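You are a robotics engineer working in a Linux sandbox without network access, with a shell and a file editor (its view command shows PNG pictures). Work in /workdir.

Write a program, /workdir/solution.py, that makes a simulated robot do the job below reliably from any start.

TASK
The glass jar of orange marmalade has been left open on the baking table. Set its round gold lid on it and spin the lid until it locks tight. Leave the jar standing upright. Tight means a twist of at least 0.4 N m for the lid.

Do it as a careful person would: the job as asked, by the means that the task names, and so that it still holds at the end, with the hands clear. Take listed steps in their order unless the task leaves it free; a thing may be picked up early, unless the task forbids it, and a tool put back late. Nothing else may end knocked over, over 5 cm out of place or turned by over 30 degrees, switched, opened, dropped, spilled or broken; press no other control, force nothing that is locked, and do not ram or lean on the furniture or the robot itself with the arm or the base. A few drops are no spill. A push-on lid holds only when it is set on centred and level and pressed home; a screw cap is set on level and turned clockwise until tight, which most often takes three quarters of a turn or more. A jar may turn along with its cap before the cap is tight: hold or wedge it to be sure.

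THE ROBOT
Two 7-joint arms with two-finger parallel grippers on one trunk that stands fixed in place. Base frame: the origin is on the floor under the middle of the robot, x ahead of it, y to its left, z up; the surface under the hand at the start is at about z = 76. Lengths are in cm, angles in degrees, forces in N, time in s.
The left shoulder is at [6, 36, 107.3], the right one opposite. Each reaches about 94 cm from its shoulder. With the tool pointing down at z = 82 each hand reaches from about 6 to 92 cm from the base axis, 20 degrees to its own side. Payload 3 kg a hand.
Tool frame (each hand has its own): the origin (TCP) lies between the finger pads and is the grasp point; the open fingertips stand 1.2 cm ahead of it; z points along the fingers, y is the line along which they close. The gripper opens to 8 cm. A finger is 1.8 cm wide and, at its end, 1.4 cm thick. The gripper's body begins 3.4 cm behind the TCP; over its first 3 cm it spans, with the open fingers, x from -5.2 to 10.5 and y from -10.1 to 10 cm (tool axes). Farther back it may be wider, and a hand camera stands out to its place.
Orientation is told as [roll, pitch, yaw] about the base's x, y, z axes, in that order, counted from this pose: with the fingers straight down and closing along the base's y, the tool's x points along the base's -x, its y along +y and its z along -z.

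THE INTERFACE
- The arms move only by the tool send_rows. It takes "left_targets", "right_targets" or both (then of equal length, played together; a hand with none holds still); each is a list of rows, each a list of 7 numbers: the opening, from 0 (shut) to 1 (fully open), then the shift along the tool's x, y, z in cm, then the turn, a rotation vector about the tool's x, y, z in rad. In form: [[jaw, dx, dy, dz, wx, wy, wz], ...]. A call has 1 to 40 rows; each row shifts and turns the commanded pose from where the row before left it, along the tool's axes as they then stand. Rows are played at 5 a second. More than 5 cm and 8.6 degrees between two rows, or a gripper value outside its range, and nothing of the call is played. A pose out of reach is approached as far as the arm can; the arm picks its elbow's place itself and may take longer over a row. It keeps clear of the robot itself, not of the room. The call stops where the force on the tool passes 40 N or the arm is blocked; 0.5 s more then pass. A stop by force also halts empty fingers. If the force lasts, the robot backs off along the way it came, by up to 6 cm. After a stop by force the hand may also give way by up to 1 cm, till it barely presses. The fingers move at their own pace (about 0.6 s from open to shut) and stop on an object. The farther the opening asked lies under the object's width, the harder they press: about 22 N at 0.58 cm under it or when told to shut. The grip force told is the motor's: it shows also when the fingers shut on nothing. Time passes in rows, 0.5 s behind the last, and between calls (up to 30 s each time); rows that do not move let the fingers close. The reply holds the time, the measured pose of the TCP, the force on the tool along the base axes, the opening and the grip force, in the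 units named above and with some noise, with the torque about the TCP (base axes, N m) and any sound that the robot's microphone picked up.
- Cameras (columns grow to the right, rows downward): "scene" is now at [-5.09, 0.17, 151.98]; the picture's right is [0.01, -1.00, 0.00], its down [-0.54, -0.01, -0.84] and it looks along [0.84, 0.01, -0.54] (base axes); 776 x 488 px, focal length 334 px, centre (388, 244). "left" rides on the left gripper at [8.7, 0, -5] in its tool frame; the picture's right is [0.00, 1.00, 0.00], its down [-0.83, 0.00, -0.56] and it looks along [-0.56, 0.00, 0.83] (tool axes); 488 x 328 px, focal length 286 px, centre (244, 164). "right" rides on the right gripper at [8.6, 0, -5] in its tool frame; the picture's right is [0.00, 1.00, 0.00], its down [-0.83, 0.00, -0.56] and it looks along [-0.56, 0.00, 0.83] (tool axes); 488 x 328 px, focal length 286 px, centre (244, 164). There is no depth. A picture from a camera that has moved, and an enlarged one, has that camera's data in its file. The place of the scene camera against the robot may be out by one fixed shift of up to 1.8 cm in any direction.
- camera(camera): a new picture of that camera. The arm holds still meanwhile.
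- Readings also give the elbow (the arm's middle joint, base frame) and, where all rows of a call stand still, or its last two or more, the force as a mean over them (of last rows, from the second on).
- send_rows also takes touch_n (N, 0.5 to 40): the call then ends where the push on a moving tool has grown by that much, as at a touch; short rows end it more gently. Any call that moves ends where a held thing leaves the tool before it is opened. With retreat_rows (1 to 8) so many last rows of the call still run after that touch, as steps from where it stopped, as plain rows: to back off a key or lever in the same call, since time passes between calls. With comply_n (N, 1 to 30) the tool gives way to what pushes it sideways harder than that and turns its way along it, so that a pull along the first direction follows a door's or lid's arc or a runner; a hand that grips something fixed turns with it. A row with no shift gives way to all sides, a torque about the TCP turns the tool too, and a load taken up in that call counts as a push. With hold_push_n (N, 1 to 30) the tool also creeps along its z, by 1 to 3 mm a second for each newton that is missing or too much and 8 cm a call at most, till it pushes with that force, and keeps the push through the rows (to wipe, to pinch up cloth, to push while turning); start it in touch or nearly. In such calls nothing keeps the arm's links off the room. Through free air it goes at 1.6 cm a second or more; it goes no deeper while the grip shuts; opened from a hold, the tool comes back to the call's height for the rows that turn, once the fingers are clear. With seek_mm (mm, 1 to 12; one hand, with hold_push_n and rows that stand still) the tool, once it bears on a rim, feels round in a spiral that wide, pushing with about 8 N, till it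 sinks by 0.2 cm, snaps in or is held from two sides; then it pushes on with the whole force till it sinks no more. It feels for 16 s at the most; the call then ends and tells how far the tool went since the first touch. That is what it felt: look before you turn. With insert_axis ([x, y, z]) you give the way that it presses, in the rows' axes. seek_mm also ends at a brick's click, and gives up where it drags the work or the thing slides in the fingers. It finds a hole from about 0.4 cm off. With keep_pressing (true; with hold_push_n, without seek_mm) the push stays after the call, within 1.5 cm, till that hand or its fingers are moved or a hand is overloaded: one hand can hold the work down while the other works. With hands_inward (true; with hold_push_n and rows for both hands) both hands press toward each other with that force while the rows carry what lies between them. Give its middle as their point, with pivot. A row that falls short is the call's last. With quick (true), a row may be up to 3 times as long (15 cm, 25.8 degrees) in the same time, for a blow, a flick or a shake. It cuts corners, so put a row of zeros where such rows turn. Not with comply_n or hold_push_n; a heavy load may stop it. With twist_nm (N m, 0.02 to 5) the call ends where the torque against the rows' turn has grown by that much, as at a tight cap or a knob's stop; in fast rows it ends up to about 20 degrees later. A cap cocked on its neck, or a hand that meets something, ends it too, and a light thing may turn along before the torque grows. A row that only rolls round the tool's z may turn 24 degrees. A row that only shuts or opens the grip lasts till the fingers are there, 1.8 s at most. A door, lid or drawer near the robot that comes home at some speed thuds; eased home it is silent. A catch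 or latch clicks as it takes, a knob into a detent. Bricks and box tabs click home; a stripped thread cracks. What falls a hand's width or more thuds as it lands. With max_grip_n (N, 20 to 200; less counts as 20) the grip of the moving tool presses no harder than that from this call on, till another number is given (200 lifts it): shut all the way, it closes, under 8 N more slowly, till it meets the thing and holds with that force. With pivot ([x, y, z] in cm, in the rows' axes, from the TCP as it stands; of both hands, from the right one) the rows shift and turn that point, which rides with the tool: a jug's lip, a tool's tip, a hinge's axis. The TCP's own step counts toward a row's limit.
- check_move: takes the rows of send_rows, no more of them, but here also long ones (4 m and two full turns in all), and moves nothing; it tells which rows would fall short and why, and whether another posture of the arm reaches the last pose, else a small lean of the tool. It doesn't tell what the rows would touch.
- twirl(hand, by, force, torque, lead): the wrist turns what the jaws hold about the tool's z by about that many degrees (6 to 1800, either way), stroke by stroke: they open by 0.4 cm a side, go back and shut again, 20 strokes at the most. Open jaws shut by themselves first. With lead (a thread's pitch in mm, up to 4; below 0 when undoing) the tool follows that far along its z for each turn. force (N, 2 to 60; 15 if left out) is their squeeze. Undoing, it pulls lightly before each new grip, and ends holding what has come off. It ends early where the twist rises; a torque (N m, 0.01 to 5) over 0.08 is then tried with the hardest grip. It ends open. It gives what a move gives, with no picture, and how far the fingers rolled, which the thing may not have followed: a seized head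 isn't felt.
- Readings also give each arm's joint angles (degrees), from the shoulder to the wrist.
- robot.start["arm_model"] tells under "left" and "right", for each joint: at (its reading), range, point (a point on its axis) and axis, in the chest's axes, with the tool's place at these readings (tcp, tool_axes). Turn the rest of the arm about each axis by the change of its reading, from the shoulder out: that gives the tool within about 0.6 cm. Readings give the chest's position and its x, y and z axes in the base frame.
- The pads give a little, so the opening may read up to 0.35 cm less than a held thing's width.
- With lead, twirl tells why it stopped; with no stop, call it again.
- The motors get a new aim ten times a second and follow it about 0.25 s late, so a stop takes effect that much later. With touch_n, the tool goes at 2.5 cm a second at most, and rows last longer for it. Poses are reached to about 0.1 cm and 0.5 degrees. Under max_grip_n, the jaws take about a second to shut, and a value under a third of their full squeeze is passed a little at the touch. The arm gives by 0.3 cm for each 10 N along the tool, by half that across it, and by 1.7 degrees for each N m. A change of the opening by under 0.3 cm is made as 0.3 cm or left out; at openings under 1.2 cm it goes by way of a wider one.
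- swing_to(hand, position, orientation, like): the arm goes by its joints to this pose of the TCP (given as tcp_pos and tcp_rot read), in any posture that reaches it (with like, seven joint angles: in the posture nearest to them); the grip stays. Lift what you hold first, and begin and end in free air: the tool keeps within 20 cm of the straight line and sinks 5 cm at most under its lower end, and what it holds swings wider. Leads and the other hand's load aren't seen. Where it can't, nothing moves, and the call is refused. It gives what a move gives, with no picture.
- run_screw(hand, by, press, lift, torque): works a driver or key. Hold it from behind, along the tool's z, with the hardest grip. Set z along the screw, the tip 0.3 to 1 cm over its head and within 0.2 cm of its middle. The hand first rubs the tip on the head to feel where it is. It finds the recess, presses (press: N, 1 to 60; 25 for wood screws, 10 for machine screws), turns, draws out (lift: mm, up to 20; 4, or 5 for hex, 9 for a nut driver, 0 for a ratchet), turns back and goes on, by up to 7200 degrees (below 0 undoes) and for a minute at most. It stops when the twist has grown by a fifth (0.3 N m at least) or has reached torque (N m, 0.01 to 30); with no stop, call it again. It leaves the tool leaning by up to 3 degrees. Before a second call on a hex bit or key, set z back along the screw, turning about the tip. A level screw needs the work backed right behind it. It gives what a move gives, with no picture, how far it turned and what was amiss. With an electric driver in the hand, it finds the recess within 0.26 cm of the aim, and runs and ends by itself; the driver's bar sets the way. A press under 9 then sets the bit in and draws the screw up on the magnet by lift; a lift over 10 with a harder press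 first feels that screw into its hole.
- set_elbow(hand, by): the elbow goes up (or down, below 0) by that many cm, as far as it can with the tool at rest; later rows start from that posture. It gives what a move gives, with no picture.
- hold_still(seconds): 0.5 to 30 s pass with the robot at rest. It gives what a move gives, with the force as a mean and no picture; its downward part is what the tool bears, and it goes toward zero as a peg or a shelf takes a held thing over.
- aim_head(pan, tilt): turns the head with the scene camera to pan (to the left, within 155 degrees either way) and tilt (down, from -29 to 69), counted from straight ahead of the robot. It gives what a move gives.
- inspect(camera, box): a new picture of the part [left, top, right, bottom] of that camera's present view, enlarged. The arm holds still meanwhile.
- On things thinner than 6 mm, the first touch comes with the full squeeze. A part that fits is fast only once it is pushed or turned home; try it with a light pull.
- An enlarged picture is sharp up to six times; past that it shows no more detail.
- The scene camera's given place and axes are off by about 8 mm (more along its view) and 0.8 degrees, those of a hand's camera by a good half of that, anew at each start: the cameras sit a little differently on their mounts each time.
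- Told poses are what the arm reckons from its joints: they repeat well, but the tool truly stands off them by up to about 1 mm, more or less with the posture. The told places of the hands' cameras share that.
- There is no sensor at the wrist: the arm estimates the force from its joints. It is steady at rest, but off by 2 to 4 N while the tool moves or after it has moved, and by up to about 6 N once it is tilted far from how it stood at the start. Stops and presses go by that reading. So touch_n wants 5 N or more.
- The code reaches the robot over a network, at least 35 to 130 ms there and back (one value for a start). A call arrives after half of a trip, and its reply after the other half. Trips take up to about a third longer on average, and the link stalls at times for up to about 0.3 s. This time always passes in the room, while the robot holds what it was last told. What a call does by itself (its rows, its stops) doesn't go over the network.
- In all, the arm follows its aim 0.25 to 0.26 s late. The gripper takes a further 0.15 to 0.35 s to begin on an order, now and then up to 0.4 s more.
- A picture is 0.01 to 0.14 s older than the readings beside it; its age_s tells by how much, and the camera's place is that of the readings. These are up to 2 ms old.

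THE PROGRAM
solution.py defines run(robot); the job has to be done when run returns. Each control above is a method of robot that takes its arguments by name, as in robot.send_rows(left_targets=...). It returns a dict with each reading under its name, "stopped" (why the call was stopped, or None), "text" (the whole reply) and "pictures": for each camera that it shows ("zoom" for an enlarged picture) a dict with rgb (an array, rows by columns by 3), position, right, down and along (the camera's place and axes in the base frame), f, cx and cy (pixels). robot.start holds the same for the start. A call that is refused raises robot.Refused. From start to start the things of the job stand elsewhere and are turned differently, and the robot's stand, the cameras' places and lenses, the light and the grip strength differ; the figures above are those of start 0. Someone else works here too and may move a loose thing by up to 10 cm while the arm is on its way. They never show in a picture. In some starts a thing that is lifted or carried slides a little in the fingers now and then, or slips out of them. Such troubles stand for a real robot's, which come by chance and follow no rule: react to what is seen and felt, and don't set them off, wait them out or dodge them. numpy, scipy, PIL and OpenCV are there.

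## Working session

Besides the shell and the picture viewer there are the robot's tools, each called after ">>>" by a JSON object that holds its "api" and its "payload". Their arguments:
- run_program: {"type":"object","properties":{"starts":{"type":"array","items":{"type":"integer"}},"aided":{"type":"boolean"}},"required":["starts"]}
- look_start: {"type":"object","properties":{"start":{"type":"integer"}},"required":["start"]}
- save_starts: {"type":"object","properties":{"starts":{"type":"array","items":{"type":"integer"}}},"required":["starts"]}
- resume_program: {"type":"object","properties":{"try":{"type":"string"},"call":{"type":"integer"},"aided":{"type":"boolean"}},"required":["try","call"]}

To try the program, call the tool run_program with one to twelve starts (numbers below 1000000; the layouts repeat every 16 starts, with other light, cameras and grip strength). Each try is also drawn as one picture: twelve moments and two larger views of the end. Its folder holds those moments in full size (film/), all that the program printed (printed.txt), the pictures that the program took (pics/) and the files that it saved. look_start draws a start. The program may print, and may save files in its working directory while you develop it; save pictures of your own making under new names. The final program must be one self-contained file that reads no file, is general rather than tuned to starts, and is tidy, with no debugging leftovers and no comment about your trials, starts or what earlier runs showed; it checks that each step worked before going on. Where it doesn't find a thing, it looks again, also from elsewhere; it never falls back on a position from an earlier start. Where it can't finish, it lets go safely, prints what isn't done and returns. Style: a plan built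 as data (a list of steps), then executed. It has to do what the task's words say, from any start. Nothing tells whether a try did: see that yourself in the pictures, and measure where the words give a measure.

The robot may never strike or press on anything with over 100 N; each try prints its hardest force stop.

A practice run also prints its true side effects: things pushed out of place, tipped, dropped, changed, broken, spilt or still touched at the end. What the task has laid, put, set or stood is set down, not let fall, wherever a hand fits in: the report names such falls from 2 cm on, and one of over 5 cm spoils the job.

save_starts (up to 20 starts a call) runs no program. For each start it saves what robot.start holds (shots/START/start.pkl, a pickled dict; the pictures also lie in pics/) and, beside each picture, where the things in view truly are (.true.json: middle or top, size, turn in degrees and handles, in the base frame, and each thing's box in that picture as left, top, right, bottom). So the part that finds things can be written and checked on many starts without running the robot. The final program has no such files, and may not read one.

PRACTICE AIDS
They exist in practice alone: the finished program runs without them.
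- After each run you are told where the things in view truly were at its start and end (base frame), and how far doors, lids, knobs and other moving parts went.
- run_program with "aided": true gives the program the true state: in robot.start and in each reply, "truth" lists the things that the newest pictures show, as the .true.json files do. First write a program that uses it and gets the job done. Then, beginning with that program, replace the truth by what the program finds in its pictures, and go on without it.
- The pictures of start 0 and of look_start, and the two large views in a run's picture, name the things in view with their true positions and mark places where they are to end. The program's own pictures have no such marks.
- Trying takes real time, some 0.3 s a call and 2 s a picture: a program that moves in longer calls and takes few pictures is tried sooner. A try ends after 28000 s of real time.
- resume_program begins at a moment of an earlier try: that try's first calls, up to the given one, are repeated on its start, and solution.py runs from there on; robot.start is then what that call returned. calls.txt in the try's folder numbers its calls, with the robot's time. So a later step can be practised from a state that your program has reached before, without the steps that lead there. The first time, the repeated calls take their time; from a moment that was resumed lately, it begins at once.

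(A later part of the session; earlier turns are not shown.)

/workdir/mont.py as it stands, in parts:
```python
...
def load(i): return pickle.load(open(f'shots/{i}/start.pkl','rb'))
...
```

View /workdir/mine/scene0.png

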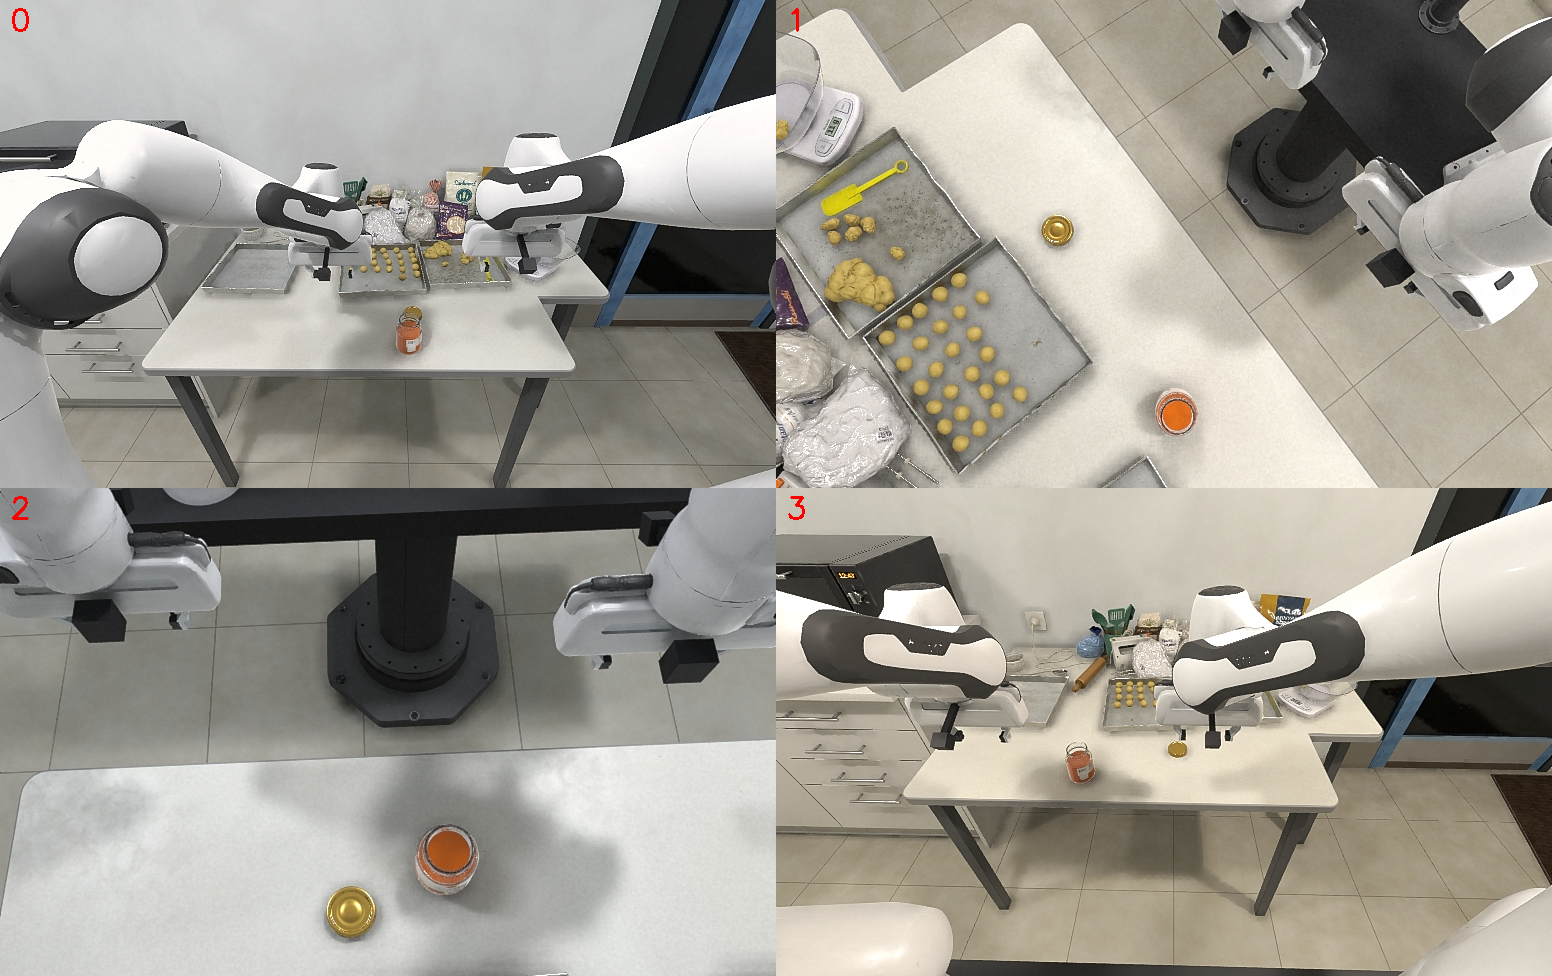

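View /workdir/mine/scene1.png

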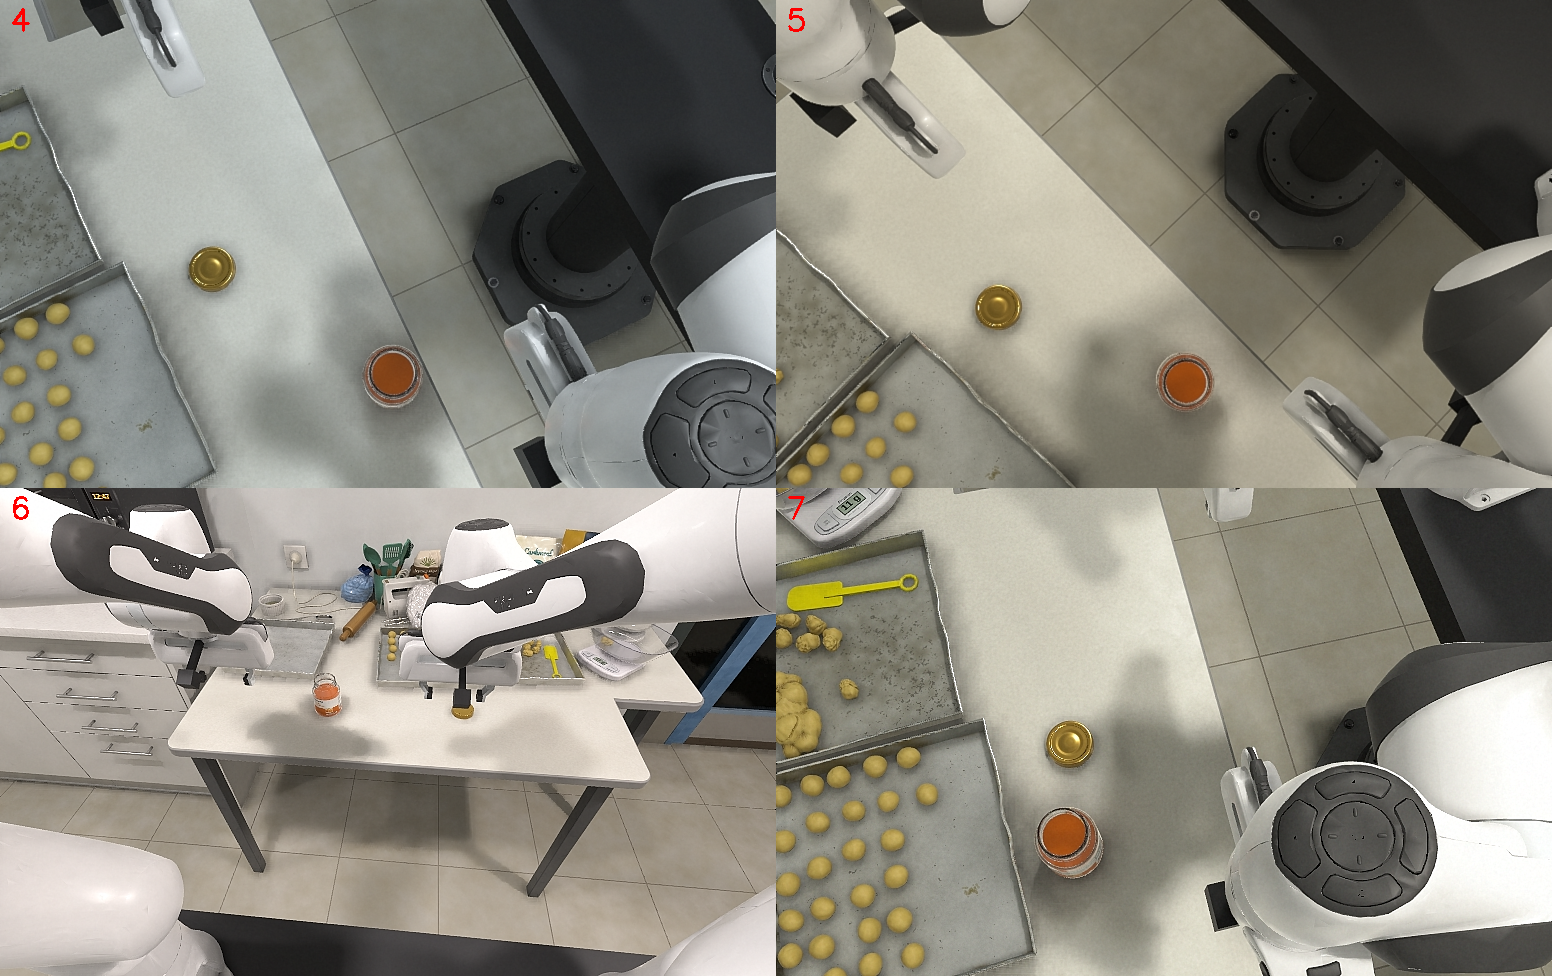

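View /workdir/mine/scene2.png

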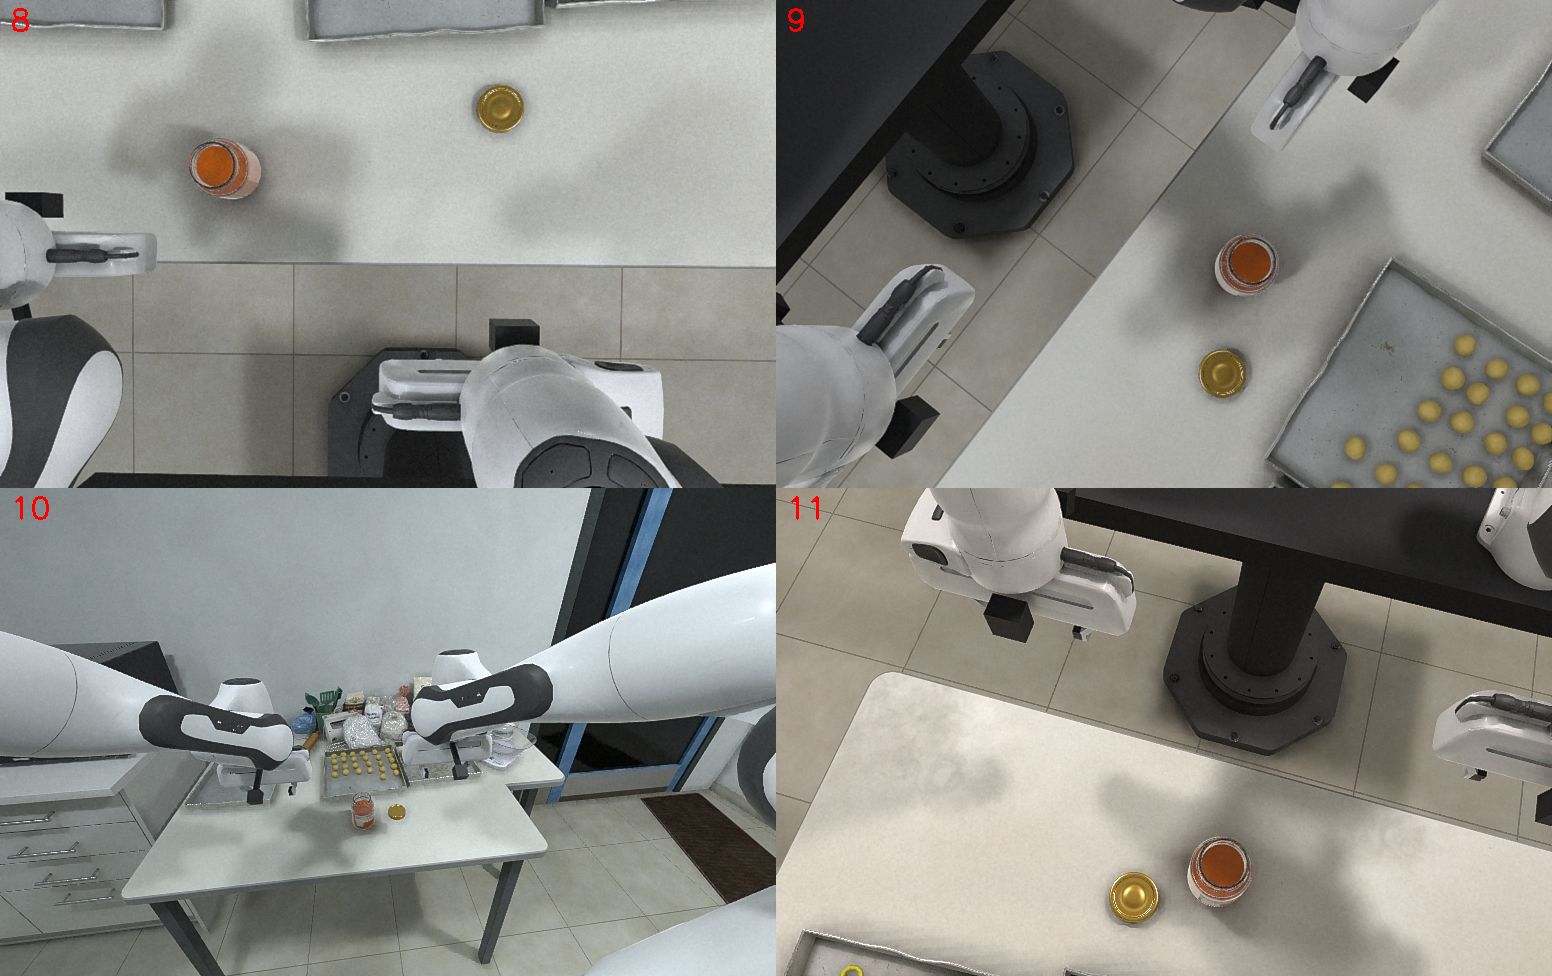

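View /workdir/mine/scene3.png

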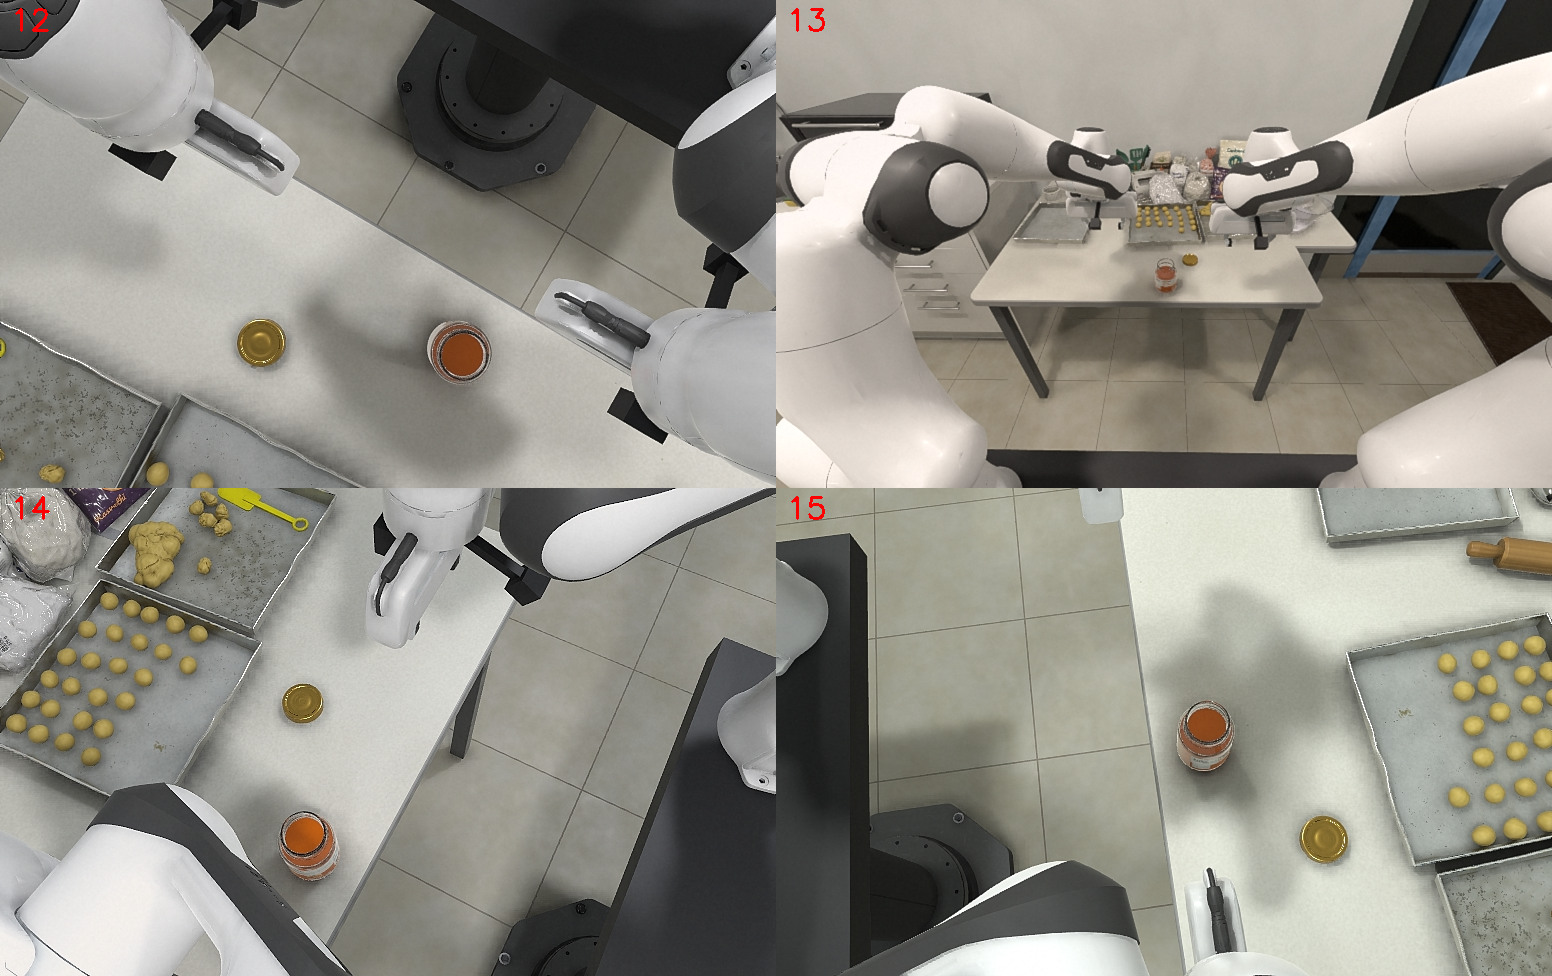

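```bash
cd /workdir; python3 -c "
import pickle, json
s=pickle.load(open('shots/1/start.pkl','rb')); print(s['text']); print(s.keys())
for i in range(16):
    d={}
    for c in ['scene','left','right']:
        t=json.load(open(f'shots/{i}/pics/000_{c}.true.json'))
        for it in t['things']:
            if it['name']!='dough ball': d[it['name']]=(it['centre'],it.get('size'),it.get('yaw'))
    s=pickle.load(open(f'shots/{i}/start.pkl','rb'))
    print(i,d, s['chest position'], s['arm_model']['left']['point'][0],s['arm_model']['left']['axis'][0],s['arm_model']['right']['axis'][0])
"
```

```text
t: 0.0
left_tcp_pos: [45.8, 28.81, 110.09]
left_tcp_rot: [0.1, 0.0, 0.1]
left_wrist_force: [0.0, 0.0, 0.0]
left_ft_torque: [0.0, 0.0, 0.0]
left_finger_gap: 7.99
left_grip_force: 0.1
left_joint angles: [4.2, -26.6, 5.5, 141.0, 2.5, 65.6, 8.1]
left_elbow: [-0.8, 35.7, 139.2]
right_tcp_pos: [40.81, -4.58, 107.83]
right_tcp_rot: [0.0, 0.0, 0.0]
right_wrist_force: [0.0, 0.0, 0.0]
right_ft_torque: [0.0, 0.0, 0.0]
right_finger_gap: 7.99
right_grip_force: 0.0
right_joint angles: [32.1, -13.9, 9.5, 132.8, 2.6, 61.0, 40.0]
right_elbow: [5.5, -34.7, 139.9]
chest position: [-0.02, -0.01, 107.3]
chest axes: [[1.0, 0.0, 0.0], [0.0, 1.0, 0.0], [0.0, 0.0, 1.0]]
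dict_keys(['stopped', 'text', 't', 'left_tcp_pos', 'left_tcp_rot', 'left_wrist_force', 'left_ft_torque', 'left_finger_gap', 'left_grip_force', 'left_joint angles', 'left_elbow', 'right_tcp_pos', 'right_tcp_rot', 'right_wrist_force', 'right_ft_torque', 'right_finger_gap', 'right_grip_force', 'right_joint angles', 'right_elbow', 'chest position', 'chest axes', 'pictures', 'arm_model'])
0 {'jam jar': ([61.0, -6.1, 81.1], [7.2, 7.2, 10.3], 2.0), 'lid': ([73.0, -8.0, 76.7], [6.1, 6.1, 1.4], -90.0), 'tray of dough balls': ([96.6, 2.5, 77.4], [29.9, 29.5, 2.8], -87.0)} [0.0, -0.0, 107.31] [6.0, 36.0, 0.0] [0.0, 0.0, -1.0] [0.0, 0.0, 1.0]
1 {'jam jar': ([79.1, 31.9, 81.1], [7.2, 7.2, 10.3], 85.0)} [-0.02, -0.01, 107.3] [6.0, 36.0, 0.0] [0.0, 0.0, -1.0] [0.0, 0.0, 1.0]
2 {'jam jar': ([72.9, -1.4, 81.1], [7.2, 7.2, 10.3], 23.0), 'lid': ([78.0, -13.0, 76.7], [6.1, 6.1, 1.4], -90.0)} [0.01, 0.01, 107.31] [6.0, 36.0, 0.0] [0.0, 0.0, -1.0] [0.0, 0.0, 1.0]
3 {'jam jar': ([62.3, 24.4, 81.1], [7.2, 7.2, 10.3], 16.0), 'lid': ([73.0, -3.0, 76.7], [6.1, 6.1, 1.4], -90.0)} [-0.0, 0.01, 107.3] [6.0, 36.0, 0.0] [0.0, 0.0, -1.0] [0.0, 0.0, 1.0]
4 {'jam jar': ([57.4, 15.3, 81.1], [7.2, 7.2, 10.3], 128.0), 'lid': ([73.0, -8.0, 76.7], [6.1, 6.1, 1.4], -90.0)} [-0.01, -0.0, 107.31] [6.0, 36.0, 0.0] [0.0, 0.0, -1.0] [0.0, 0.0, 1.0]
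5 {'jam jar': ([62.0, 11.0, 81.1], [7.2, 7.2, 10.3], 72.0), 'lid': ([73.0, -13.0, 76.7], [6.1, 6.1, 1.4], -90.0)} [-0.01, 0.01, 107.29] [6.0, 36.0, 0.0] [0.0, 0.0, -1.0] [0.0, 0.0, 1.0]
6 {'jam jar': ([70.8, 23.6, 81.1], [7.2, 7.2, 10.3], -87.0), 'lid': ([73.0, -13.0, 76.7], [6.1, 6.1, 1.4], -90.0)} [0.01, -0.01, 107.3] [6.0, 36.0, 0.0] [0.0, 0.0, -1.0] [0.0, 0.0, 1.0]
7 {'jam jar': ([75.0, 10.3, 81.1], [7.2, 7.2, 10.3], 160.0), 'lid': ([73.0, -3.0, 76.7], [6.1, 6.1, 1.4], -90.0)} [0.03, -0.0, 107.3] [6.0, 36.0, 0.0] [0.0, 0.0, -1.0] [0.0, 0.0, 1.0]
8 {'jam jar': ([59.8, 26.6, 81.1], [7.2, 7.2, 10.3], 147.0), 'lid': ([68.0, -8.0, 76.7], [6.1, 6.1, 1.4], -90.0)} [-0.01, -0.01, 107.34] [6.0, 36.0, 0.0] [0.0, 0.0, -1.0] [0.0, 0.0, 1.0]
9 {'jam jar': ([67.1, 4.3, 81.1], [7.2, 7.2, 10.3], 127.0), 'lid': ([73.0, -8.0, 76.7], [6.1, 6.1, 1.4], -90.0)} [0.01, 0.01, 107.3] [6.0, 36.0, 0.0] [0.0, 0.0, -1.0] [0.0, 0.0, 1.0]
10 {'jam jar': ([65.8, -1.8, 81.1], [7.2, 7.2, 10.3], -30.0), 'lid': ([68.0, -13.0, 76.7], [6.1, 6.1, 1.4], -90.0)} [-0.0, -0.01, 107.3] [6.0, 36.0, 0.0] [0.0, 0.0, -1.0] [0.0, 0.0, 1.0]
11 {'jam jar': ([67.8, 1.0, 81.1], [7.2, 7.2, 10.3], 170.0), 'lid': ([73.0, -8.0, 76.7], [6.1, 6.1, 1.4], -90.0)} [0.01, -0.0, 107.29] [6.0, 36.0, 0.0] [0.0, 0.0, -1.0] [0.0, 0.0, 1.0]
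12 {'jam jar': ([56.2, 13.5, 81.1], [7.2, 7.2, 10.3], -142.0), 'lid': ([68.0, -8.0, 76.7], [6.1, 6.1, 1.4], -90.0)} [-0.01, 0.01, 107.29] [6.0, 36.0, 0.0] [0.0, 0.0, -1.0] [0.0, 0.0, 1.0]
13 {'jam jar': ([64.9, 1.1, 81.1], [7.2, 7.2, 10.3], -55.0), 'lid': ([78.0, -8.0, 76.7], [6.1, 6.1, 1.4], -90.0)} [0.01, -0.01, 107.29] [6.0, 36.0, 0.0] [0.0, 0.0, -1.0] [0.0, 0.0, 1.0]
14 {'jam jar': ([55.3, 10.6, 81.1], [7.2, 7.2, 10.3], -156.0), 'lid': ([68.0, -8.0, 76.7], [6.1, 6.1, 1.4], -90.0), 'spare baking tray': ([92.5, 49.0, 77.4], [28.9, 28.9, 2.8], -92.0)} [0.0, -0.0, 107.29] [6.0, 36.0, 0.0] [0.0, 0.0, -1.0] [0.0, 0.0, 1.0]
15 {'jam jar': ([64.7, 6.8, 81.1], [7.2, 7.2, 10.3], 65.0), 'lid': ([78.0, -8.0, 76.7], [6.1, 6.1, 1.4], -90.0)} [-0.01, 0.0, 107.3] [6.0, 36.0, 0.0] [0.0, 0.0, -1.0] [0.0, 0.0, 1.0]
```

```bash
cd /workdir; cat > lib0.py <<'E'
import numpy as np, pickle, cv2
from scipy.spatial.transform import Rotation as Rot, Slerp
R0=np.diag([-1.,1,-1])
def rot_of(rpy): return Rot.from_euler('xyz',rpy,degrees=True).as_matrix()@R0
def rpy_of(R): return Rot.from_matrix(R@R0).as_euler('xyz',degrees=True)
def down(yaw): return rot_of([0,0,yaw])
def side(heading,tilt=0):
    h,a=np.radians([heading,tilt])
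    z=np.array([np.cos(h)*np.cos(a),np.sin(h)*np.cos(a),-np.sin(a)])
    x=np.array([np.cos(h)*np.sin(a),np.sin(h)*np.sin(a),np.cos(a)])
    return np.column_stack([x,np.cross(z,x),z])
class Bot:
    def __init__(s,robot):
        s.r=robot; s.last=robot.start; s.n=0; s.log=[]
        s.jaw={h:min(1,robot.start[h+'_finger_gap']/8) for h in('left','right')}
        s.truth={}
        s.note(robot.start)
    def note(s,rep):
        if 'left_tcp_pos' in rep: s.last=rep
        t=rep.get('truth')
        if t:
            if isinstance(t,dict): t=t.get('things',t)
            try:
                for it in t:
                    if it['name'] in('lid','jam jar'): s.truth[it['name']]=it
            except Exception as e: print('truth?',repr(t)[:500])
        return rep
    def pose(s,h): return np.array(s.last[h+'_tcp_pos'],float),rot_of(s.last[h+'_tcp_rot'])
    def rows(s,h,p,R,step=4,deg=8,frm=None):
        p0,Ra=frm or s.pose(h)
        p=np.array(p,float); R=Ra if R is None else R
        w=Rot.from_matrix(Ra.T@R).as_rotvec()
        n=int(max(1,np.ceil(np.linalg.norm(p-p0)/step),np.ceil(np.degrees(np.linalg.norm(w))/deg)))
        out=[]
        for i in range(n):
            Ri=Ra@Rot.from_rotvec(w*i/n).as_matrix()
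            out.append([s.jaw[h],*map(float,Ri.T@(p-p0)/n),*map(float,w/n)])
        return out
    def send(s,h,rows,**k):
        for i in range(0,len(rows),40):
            rep=s.note(s.r.send_rows(**{h+'_targets':rows[i:i+40]},**k))
            if rep['stopped']: break
        s.say(h,rep); return rep
    def say(s,h,rep=None):
        rep=rep or s.last
        print(f"t={rep['t']}",h,rep[h+'_tcp_pos'],rep[h+'_tcp_rot'],'F',rep[h+'_wrist_force'],'T',rep[h+'_ft_torque'],'gap',rep[h+'_finger_gap'],rep[h+'_grip_force'],'q',rep[h+'_joint angles'],'STOP' if rep['stopped'] else '',rep['stopped'] or '')
    def move(s,h,p,R=None,step=4,deg=8,**k): return s.send(h,s.rows(h,p,R,step,deg),**k)
    def grip(s,h,jaw,**k):
        s.jaw[h]=jaw; return s.send(h,[[jaw,0,0,0,0,0,0]],**k)
    def pic(s,cam,tag=''):
        rep=s.note(s.r.camera(camera=cam)); p=rep['pictures'][cam]
        s.log.append(dict(tag=tag,cam=cam,pic=p,rep={k:v for k,v in rep.items() if k!='pictures'}))
        pickle.dump(s.log,open('log.pkl','wb'))
        return p
E
cat > e1.py <<'E'
def run(robot):
    b=Bot(robot); print(robot.start.get('truth'))
    jar=np.array(b.truth['jam jar']['centre']); lid=np.array(b.truth['lid']['centre'])
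    b.move('right',[lid[0],lid[1],92],down(0)); b.pic('right','lid92')
    print(b.last.keys(), b.last['pictures'].keys())
    b.move('right',[lid[0],lid[1],82],down(0)); b.pic('right','lid82')
    b.move('right',[62,-12,100],down(0))
    b.move('left',[55,45,104],down(0))
    R=side(-90,0)
    print(robot.check_move(left_targets=b.rows('left',[62,40,100],R,10,20))['text'])
    try:
        rep=b.note(robot.swing_to(hand='left',position=[62,40,100],orientation=list(rpy_of(R)))); print(rep['text'])
    except robot.Refused as e: print('refused',e)
    b.move('left',[62,40,88],R); b.pic('left','jarside')
    b.move('left',[62,36,98],R)
    b.move('left',[62,14,98],R); b.pic('left','hand')
    b.move('right',[62,-12,100],down(90)); b.pic('left','hand90');b.pic('right','left')
    b.move('right',[62,-12,100],down(0))
    b.move('right',[62,-12,100],down(-90)); b.pic('left','hand-90')
E
cat lib0.py e1.py > solution.py
```

```text
(no output)
```

>>> {"api": "run_program", "payload": {"starts": [3], "aided": true}}

```text
start 3: the program ran to its end; ended at 23 s after 19 calls; force stops 0; side effects: none; picture: runs/002_start3/film.png
truly, at the start (base frame, cm): jam jar middle [62.3, 24.4, 81.1], turned 16.0 degrees; lid middle [73.0, -3.0, 76.7], turned -90.0 degrees
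truly, at the end (base frame, cm): jam jar middle [62.3, 24.4, 81.1], turned 16.0 degrees; lid middle [73.0, -3.0, 76.7], turned -90.0 degrees; dough ball middle [91.4, -0.3, 77.3]; dough ball middle [93.2, -5.6, 77.3]; dough ball middle [96.2, 14.0, 77.3]; dough ball middle [96.1, 8.9, 77.4]; dough ball middle [96.1, 4.5, 77.2]; tray of dough balls middle [96.6, 7.5, 77.4], turned -87.0 degrees; dough ball middle [97.3, -5.3, 77.4]; dough ball middle [96.1, -0.6, 77.4]; dough ball middle [99.7, 14.4, 77.2]; dough ball middle [99.9, 18.3, 77.4]; dough ball middle [100.2, 10.3, 77.3]; dough piece middle [100.1, -17.1, 77.0]; dough ball middle [100.7, 4.7, 77.3]
les', 'right_elbow', "right joints allow a turn about the tool's z of", 'chest position', 'chest axes', 'head pan, tilt', 'truth', 'pictures']) dict_keys([])
t=3.7 right [73.06, -2.92, 82.09] [0.0, 0.0, 0.0] F [1.7, 0.4, -1.7] T [-0.08, 0.08, -0.06] gap 8.01 0.0 q [24.8, 53.7, 2.0, 73.4, -2.0, 53.0, 27.3]  
t=5.6 right [61.91, -12.08, 99.88] [0.1, -0.1, 0.0] F [2.0, 1.5, -1.0] T [0.09, 0.1, 0.0] gap 8.01 0.1 q [21.1, 14.3, 2.2, 110.8, -0.6, 54.7, 23.6]  
t=7.0 left [55.04, 45.1, 104.03] [-0.1, 0.1, -0.1] F [-1.5, 0.1, 1.7] T [0.02, -0.2, -0.08] gap 8.01 0.0 q [-8.0, -6.2, -2.5, 130.6, -0.3, 55.7, -10.4]  
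every row is in reach
t: 9.6
left_tcp_pos: [62.05, 39.96, 100.03]
left_tcp_rot: [36.4, 90.0, 126.3]
left_wrist_force: [1.7, -4.2, -1.6]
left_ft_torque: [0.27, 0.3, -0.38]
left_finger_gap: 8.01
left_grip_force: 0.0
left_joint angles: [-33.5, 33.0, 8.8, 104.8, 67.1, 104.1, 40.8]
left_elbow: [26.69, 48.2, 129.4]
right_tcp_pos: [62.0, -12.03, 99.97]
right_tcp_rot: [0.0, 0.0, 0.0]
right_wrist_force: [1.5, 0.1, -0.2]
right_ft_torque: [0.06, 0.13, 0.1]
right_finger_gap: 8.01
right_grip_force: 0.1
right_joint angles: [21.1, 14.5, 2.2, 110.4, -0.7, 55.1, 23.7]
right_elbow: [20.69, -29.99, 135.79]
chest position: [-0.01, 0.02, 107.3]
chest axes: [[1.0, 0.0, 0.0001], [0.0, 1.0, -0.0001], [-0.0001, 0.0001, 1.0]]
head pan, tilt: [1.8, 39.6]
t=11.0 left [61.92, 39.98, 88.02] [-123.8, 90.0, -33.9] F [0.6, -3.1, -1.8] T [0.29, 0.26, -0.22] gap 8.01 0.1 q [-32.3, 47.4, 7.8, 99.4, 64.2, 100.3, 32.5]  
t=12.3 left [62.05, 36.06, 97.93] [35.7, 89.9, 125.7] F [2.9, -2.7, -0.1] T [0.28, 0.15, -0.47] gap 8.01 0.2 q [-31.3, 33.1, 10.4, 108.2, 68.8, 99.7, 38.5]  
t=14.1 left [62.09, 13.95, 98.07] [-141.2, 90.0, -51.2] F [1.5, -2.9, -0.7] T [0.27, 0.2, -0.39] gap 8.01 0.1 q [-17.5, 29.0, 21.1, 117.0, 85.1, 81.2, 35.9]  
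t=17.1 right [61.96, -12.08, 99.98] [0.0, -0.3, 90.1] F [1.6, 0.1, -1.5] T [0.11, 0.15, 0.05] gap 8.01 0.0 q [11.9, 14.6, 11.9, 110.6, -3.3, 55.0, -64.8]  
t=20.2 right [62.01, -11.91, 99.95] [0.0, -0.1, -0.4] F [1.1, 1.1, 1.6] T [-0.08, 0.13, -0.06] gap 8.01 0.1 q [20.5, 14.5, 3.0, 110.4, -1.0, 55.0, 24.4]  
t=23.2 right [62.06, -12.04, 99.95] [0.0, -0.2, -89.9] F [1.5, -0.2, -1.8] T [0.0, 0.13, -0.03] gap 8.01 0.1 q [28.6, 14.6, -5.8, 110.2, 1.6, 55.2, 112.0]
```

```bash
cd /workdir; ls runs/002_start3 runs/002_start3/pics runs/002_start3/film; cat runs/002_start3/calls.txt | cut -c1-200; head -c 1500 runs/002_start3/printed.txt; cat > tile.py <<'E'
import sys, numpy as np, cv2
# usage: tile.py out cols scale files...
out,cols,sc=sys.argv[1],int(sys.argv[2]),float(sys.argv[3])
ims=[cv2.imread(f) for f in sys.argv[4:]]
H=max(i.shape[0] for i in ims); W=max(i.shape[1] for i in ims)
o=[]
for f,i in zip(sys.argv[4:],ims):
    c=np.zeros((H,W,3),np.uint8); c[:i.shape[0],:i.shape[1]]=i
    c=cv2.resize(c,None,fx=sc,fy=sc,interpolation=cv2.INTER_AREA if sc<1 else cv2.INTER_CUBIC)
    cv2.putText(c,f.split('/')[-1][:-4],(3,14),0,0.45,(0,0,255),1); o.append(c)
while len(o)%cols: o.append(o[0]*0)
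cv2.imwrite(out,np.vstack([np.hstack(o[i:i+cols]) for i in range(0,len(o),cols)]))
E
python3 tile.py mine/t.png 3 1 $(ls runs/002_start3/pics/*.png | grep -v 000_)
```

```text
runs/002_start3:
calls.txt
film
film.png
log.pkl
pics
printed.txt
solution.py

runs/002_start3/film:
00_0s.png
01_0s.png
02_6s.png
03_6s.png
04_11s.png
05_11s.png
06_17s.png
07_17s.png
08_23s.png
09_23s.png
10_23s.png
11_23s.png

runs/002_start3/pics:
000_left.json
000_left.png
000_right.json
000_right.png
000_scene.json
000_scene.png
002_right.json
002_right.png
004_right.json
004_right.png
012_left.json
012_left.png
015_left.json
015_left.png
018_left.json
018_left.png
019_right.json
019_right.png
023_left.json
023_left.png
1 2.3 s send_rows
2 2.4 s camera
3 3.7 s send_rows
4 3.8 s camera
5 5.6 s send_rows
6 7.0 s send_rows
7 7.3 s check_move
8 9.6 s swing_to
9 11.0 s send_rows
10 11.1 s camera
11 12.3 s send_rows
12 14.1 s send_rows
13 14.1 s camera
14 17.1 s send_rows
15 17.2 s camera
16 17.3 s camera
17 20.2 s send_rows
18 23.2 s send_rows
19 23.3 s camera
[{'name': 'jam jar', 'centre': [62.3, 24.4, 81.1], 'size': [7.2, 7.2, 10.3], 'yaw': 16.0, 'tilt': 0, 'foot_top_z': [76.0, 86.3]}, {'name': 'lid', 'centre': [73.0, -3.0, 76.7], 'size': [6.1, 6.1, 1.4], 'yaw': -90.0, 'tilt': 0, 'foot_top_z': [76.0, 77.4]}]
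t=2.3 right [73.02, -2.99, 91.88] [-0.1, 0.1, 0.0] F [1.2, 0.2, -1.3] T [0.03, -0.03, 0.18] gap 8.01 0.2 q [24.7, 45.2, 2.2, 73.2, -1.8, 61.7, 27.1]  
dict_keys(['stopped', 'text', 't', 'left_tcp_pos', 'left_tcp_rot', 'left_wrist_force', 'left_ft_torque', 'left_finger_gap', 'left_grip_force', 'left_joint angles', 'left_elbow', 'right_tcp_pos', 'right_tcp_rot', 'right_wrist_force', 'right_ft_torque', 'right_finger_gap', 'right_grip_force', 'right_joint angles', 'right_elbow', "right joints allow a turn about the tool's z of", 'chest position', 'chest axes', 'head pan, tilt', 'truth', 'pictures']) dict_keys([])
t=3.7 right [73.06, -2.92, 82.09] [0.0, 0.0, 0.0] F [1.7, 0.4, -1.7] T [-0.08, 0.08, -0.06] gap 8.01 0.0 q [24.8, 53.7, 2.0, 73.4, -2.0, 53.0, 27.3]  
t=5.6 right [61.91, -12.08, 99.88] [0.1, -0.1, 0.0] F [2.0, 1.5, -1.0] T [0.09, 0.1, 0.0] gap 8.01 0.1 q [21.1, 14.3, 2.2, 110.8, -0.6, 54.7, 23.6]  
t=7.0 left [55.04, 45.1, 104.03] [-0.1, 0.1, -0.1] F [-1.5, 0.1, 1.7] T [0.02, -0.2, -0.08] gap 8.01 0.0 q [-8.0, -6.2, -2.5, 130.6, -0.3, 55.7, -10.4]  
every row is in reach
```

View /workdir/mine/t.png

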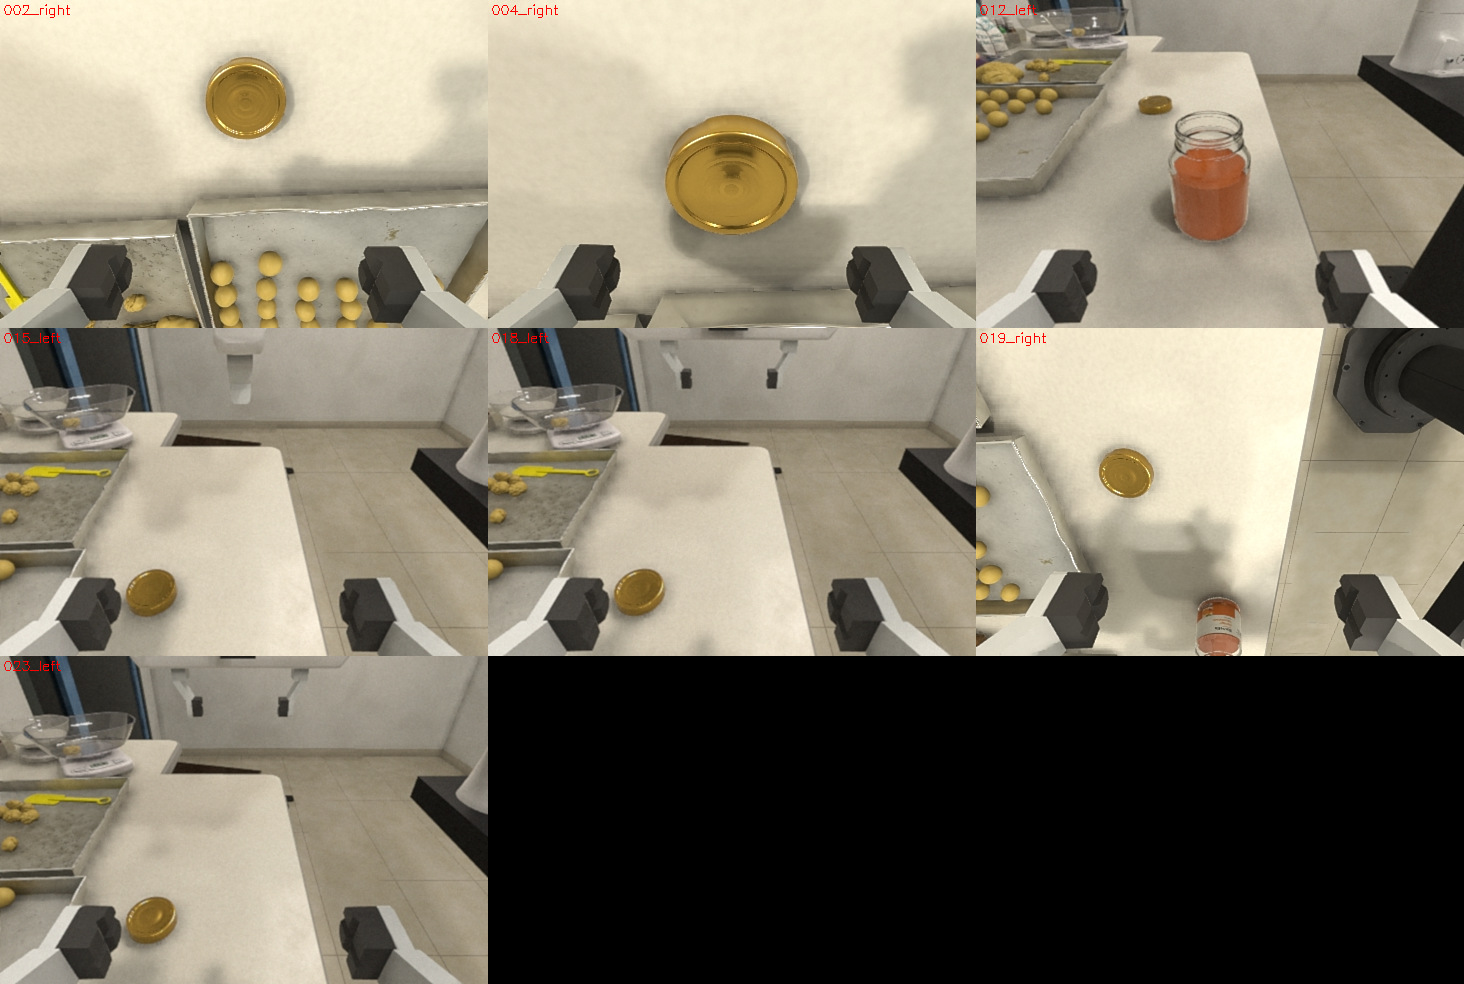

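View /workdir/runs/002_start3/film.png

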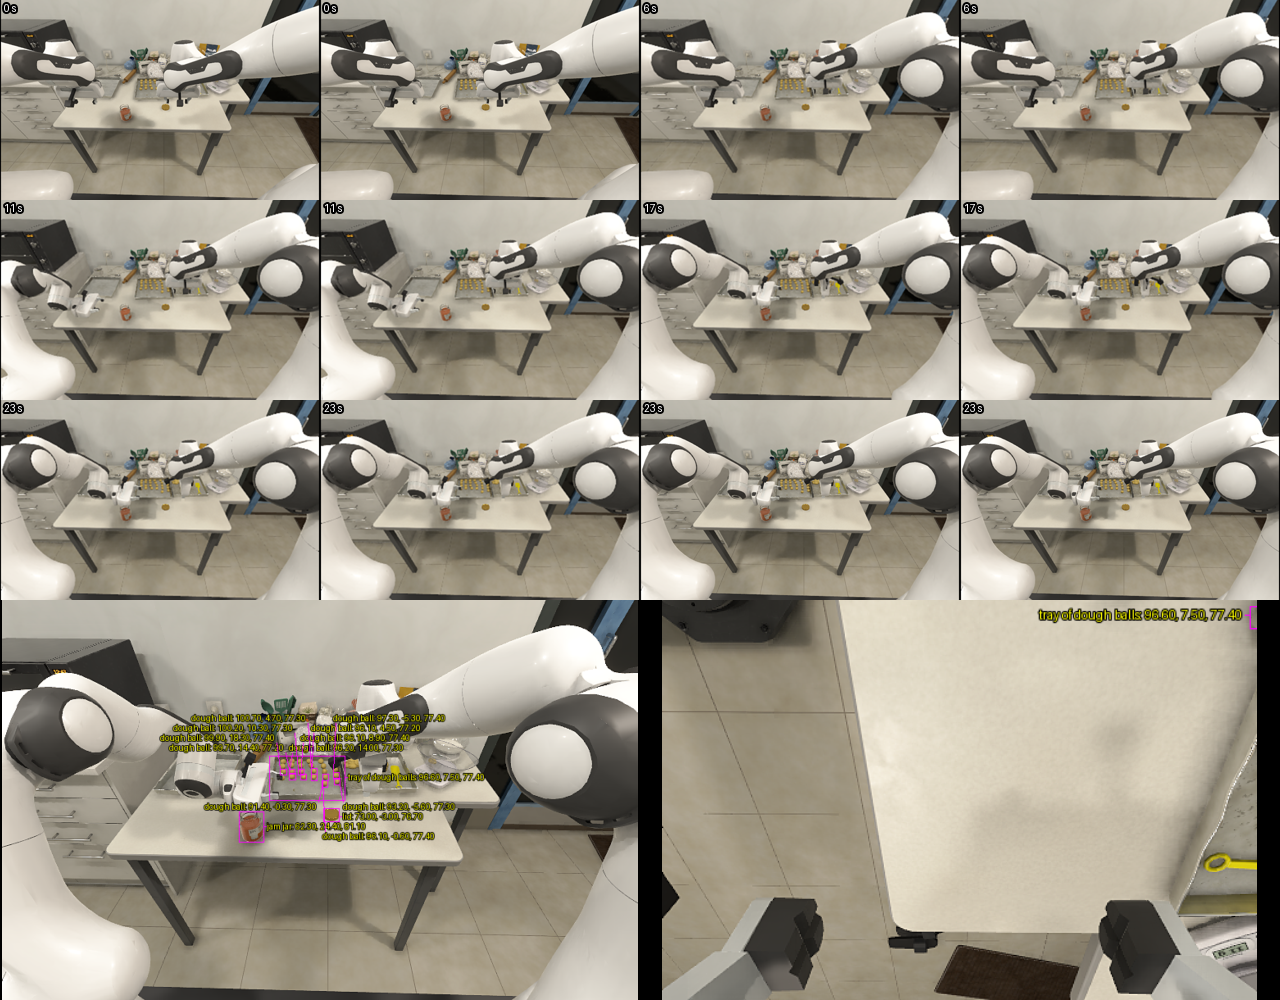

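```bash
cd /workdir; cat > e2.py <<'E'
def run(robot):
    b=Bot(robot)
    jar=np.array(b.truth['jam jar']['centre']); lid=np.array(b.truth['lid']['centre'])
    b.move('right',[62,-12,95],down(0))
    b.move('left',[62,36,112],side(-90,0))
    b.move('left',[62,16,112],side(-90,0)); b.pic('left','hand')
    b.move('right',[62,-12,95],down(90)); b.pic('left','hand90')
    b.move('right',[62,-12,95],down(0))
    b.move('left',[62,45,100],side(-90,0))
    b.move('left',[62,36,84],side(-90,0));b.pic('left','jar')
    b.move('left',[62,50,100],side(-90,0))
    b.move('right',[lid[0],lid[1],84],down(0))
    rep=b.move('right',[lid[0],lid[1],77.5],down(0),step=1.5)
    rep=b.grip('right',0); print(rep['text']); b.pic('right','held')
    b.move('right',[lid[0],lid[1],93],down(0),step=2); b.pic('right','lifted'); print(b.truth)
    b.move('right',[jar[0],jar[1],93],down(0)); b.pic('right','over'); print(b.truth)
    b.move('right',[jar[0],jar[1],89],down(0)); b.pic('right','over2'); print(b.truth)
    rep=b.move('right',[jar[0],jar[1],85],down(0),step=0.3,touch_n=6); print(rep['text']);b.pic('right','on'); print(b.truth)
    for i in range(6):
        rep=b.send('right',[[0,0,0,0,0,0,np.radians(5)]]*4,hold_push_n=10,twist_nm=0.5); b.pic('right','t'); print(b.truth)
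    print(rep['text'])
E
cat lib0.py e2.py > solution.py
```

```text
(no output)
```

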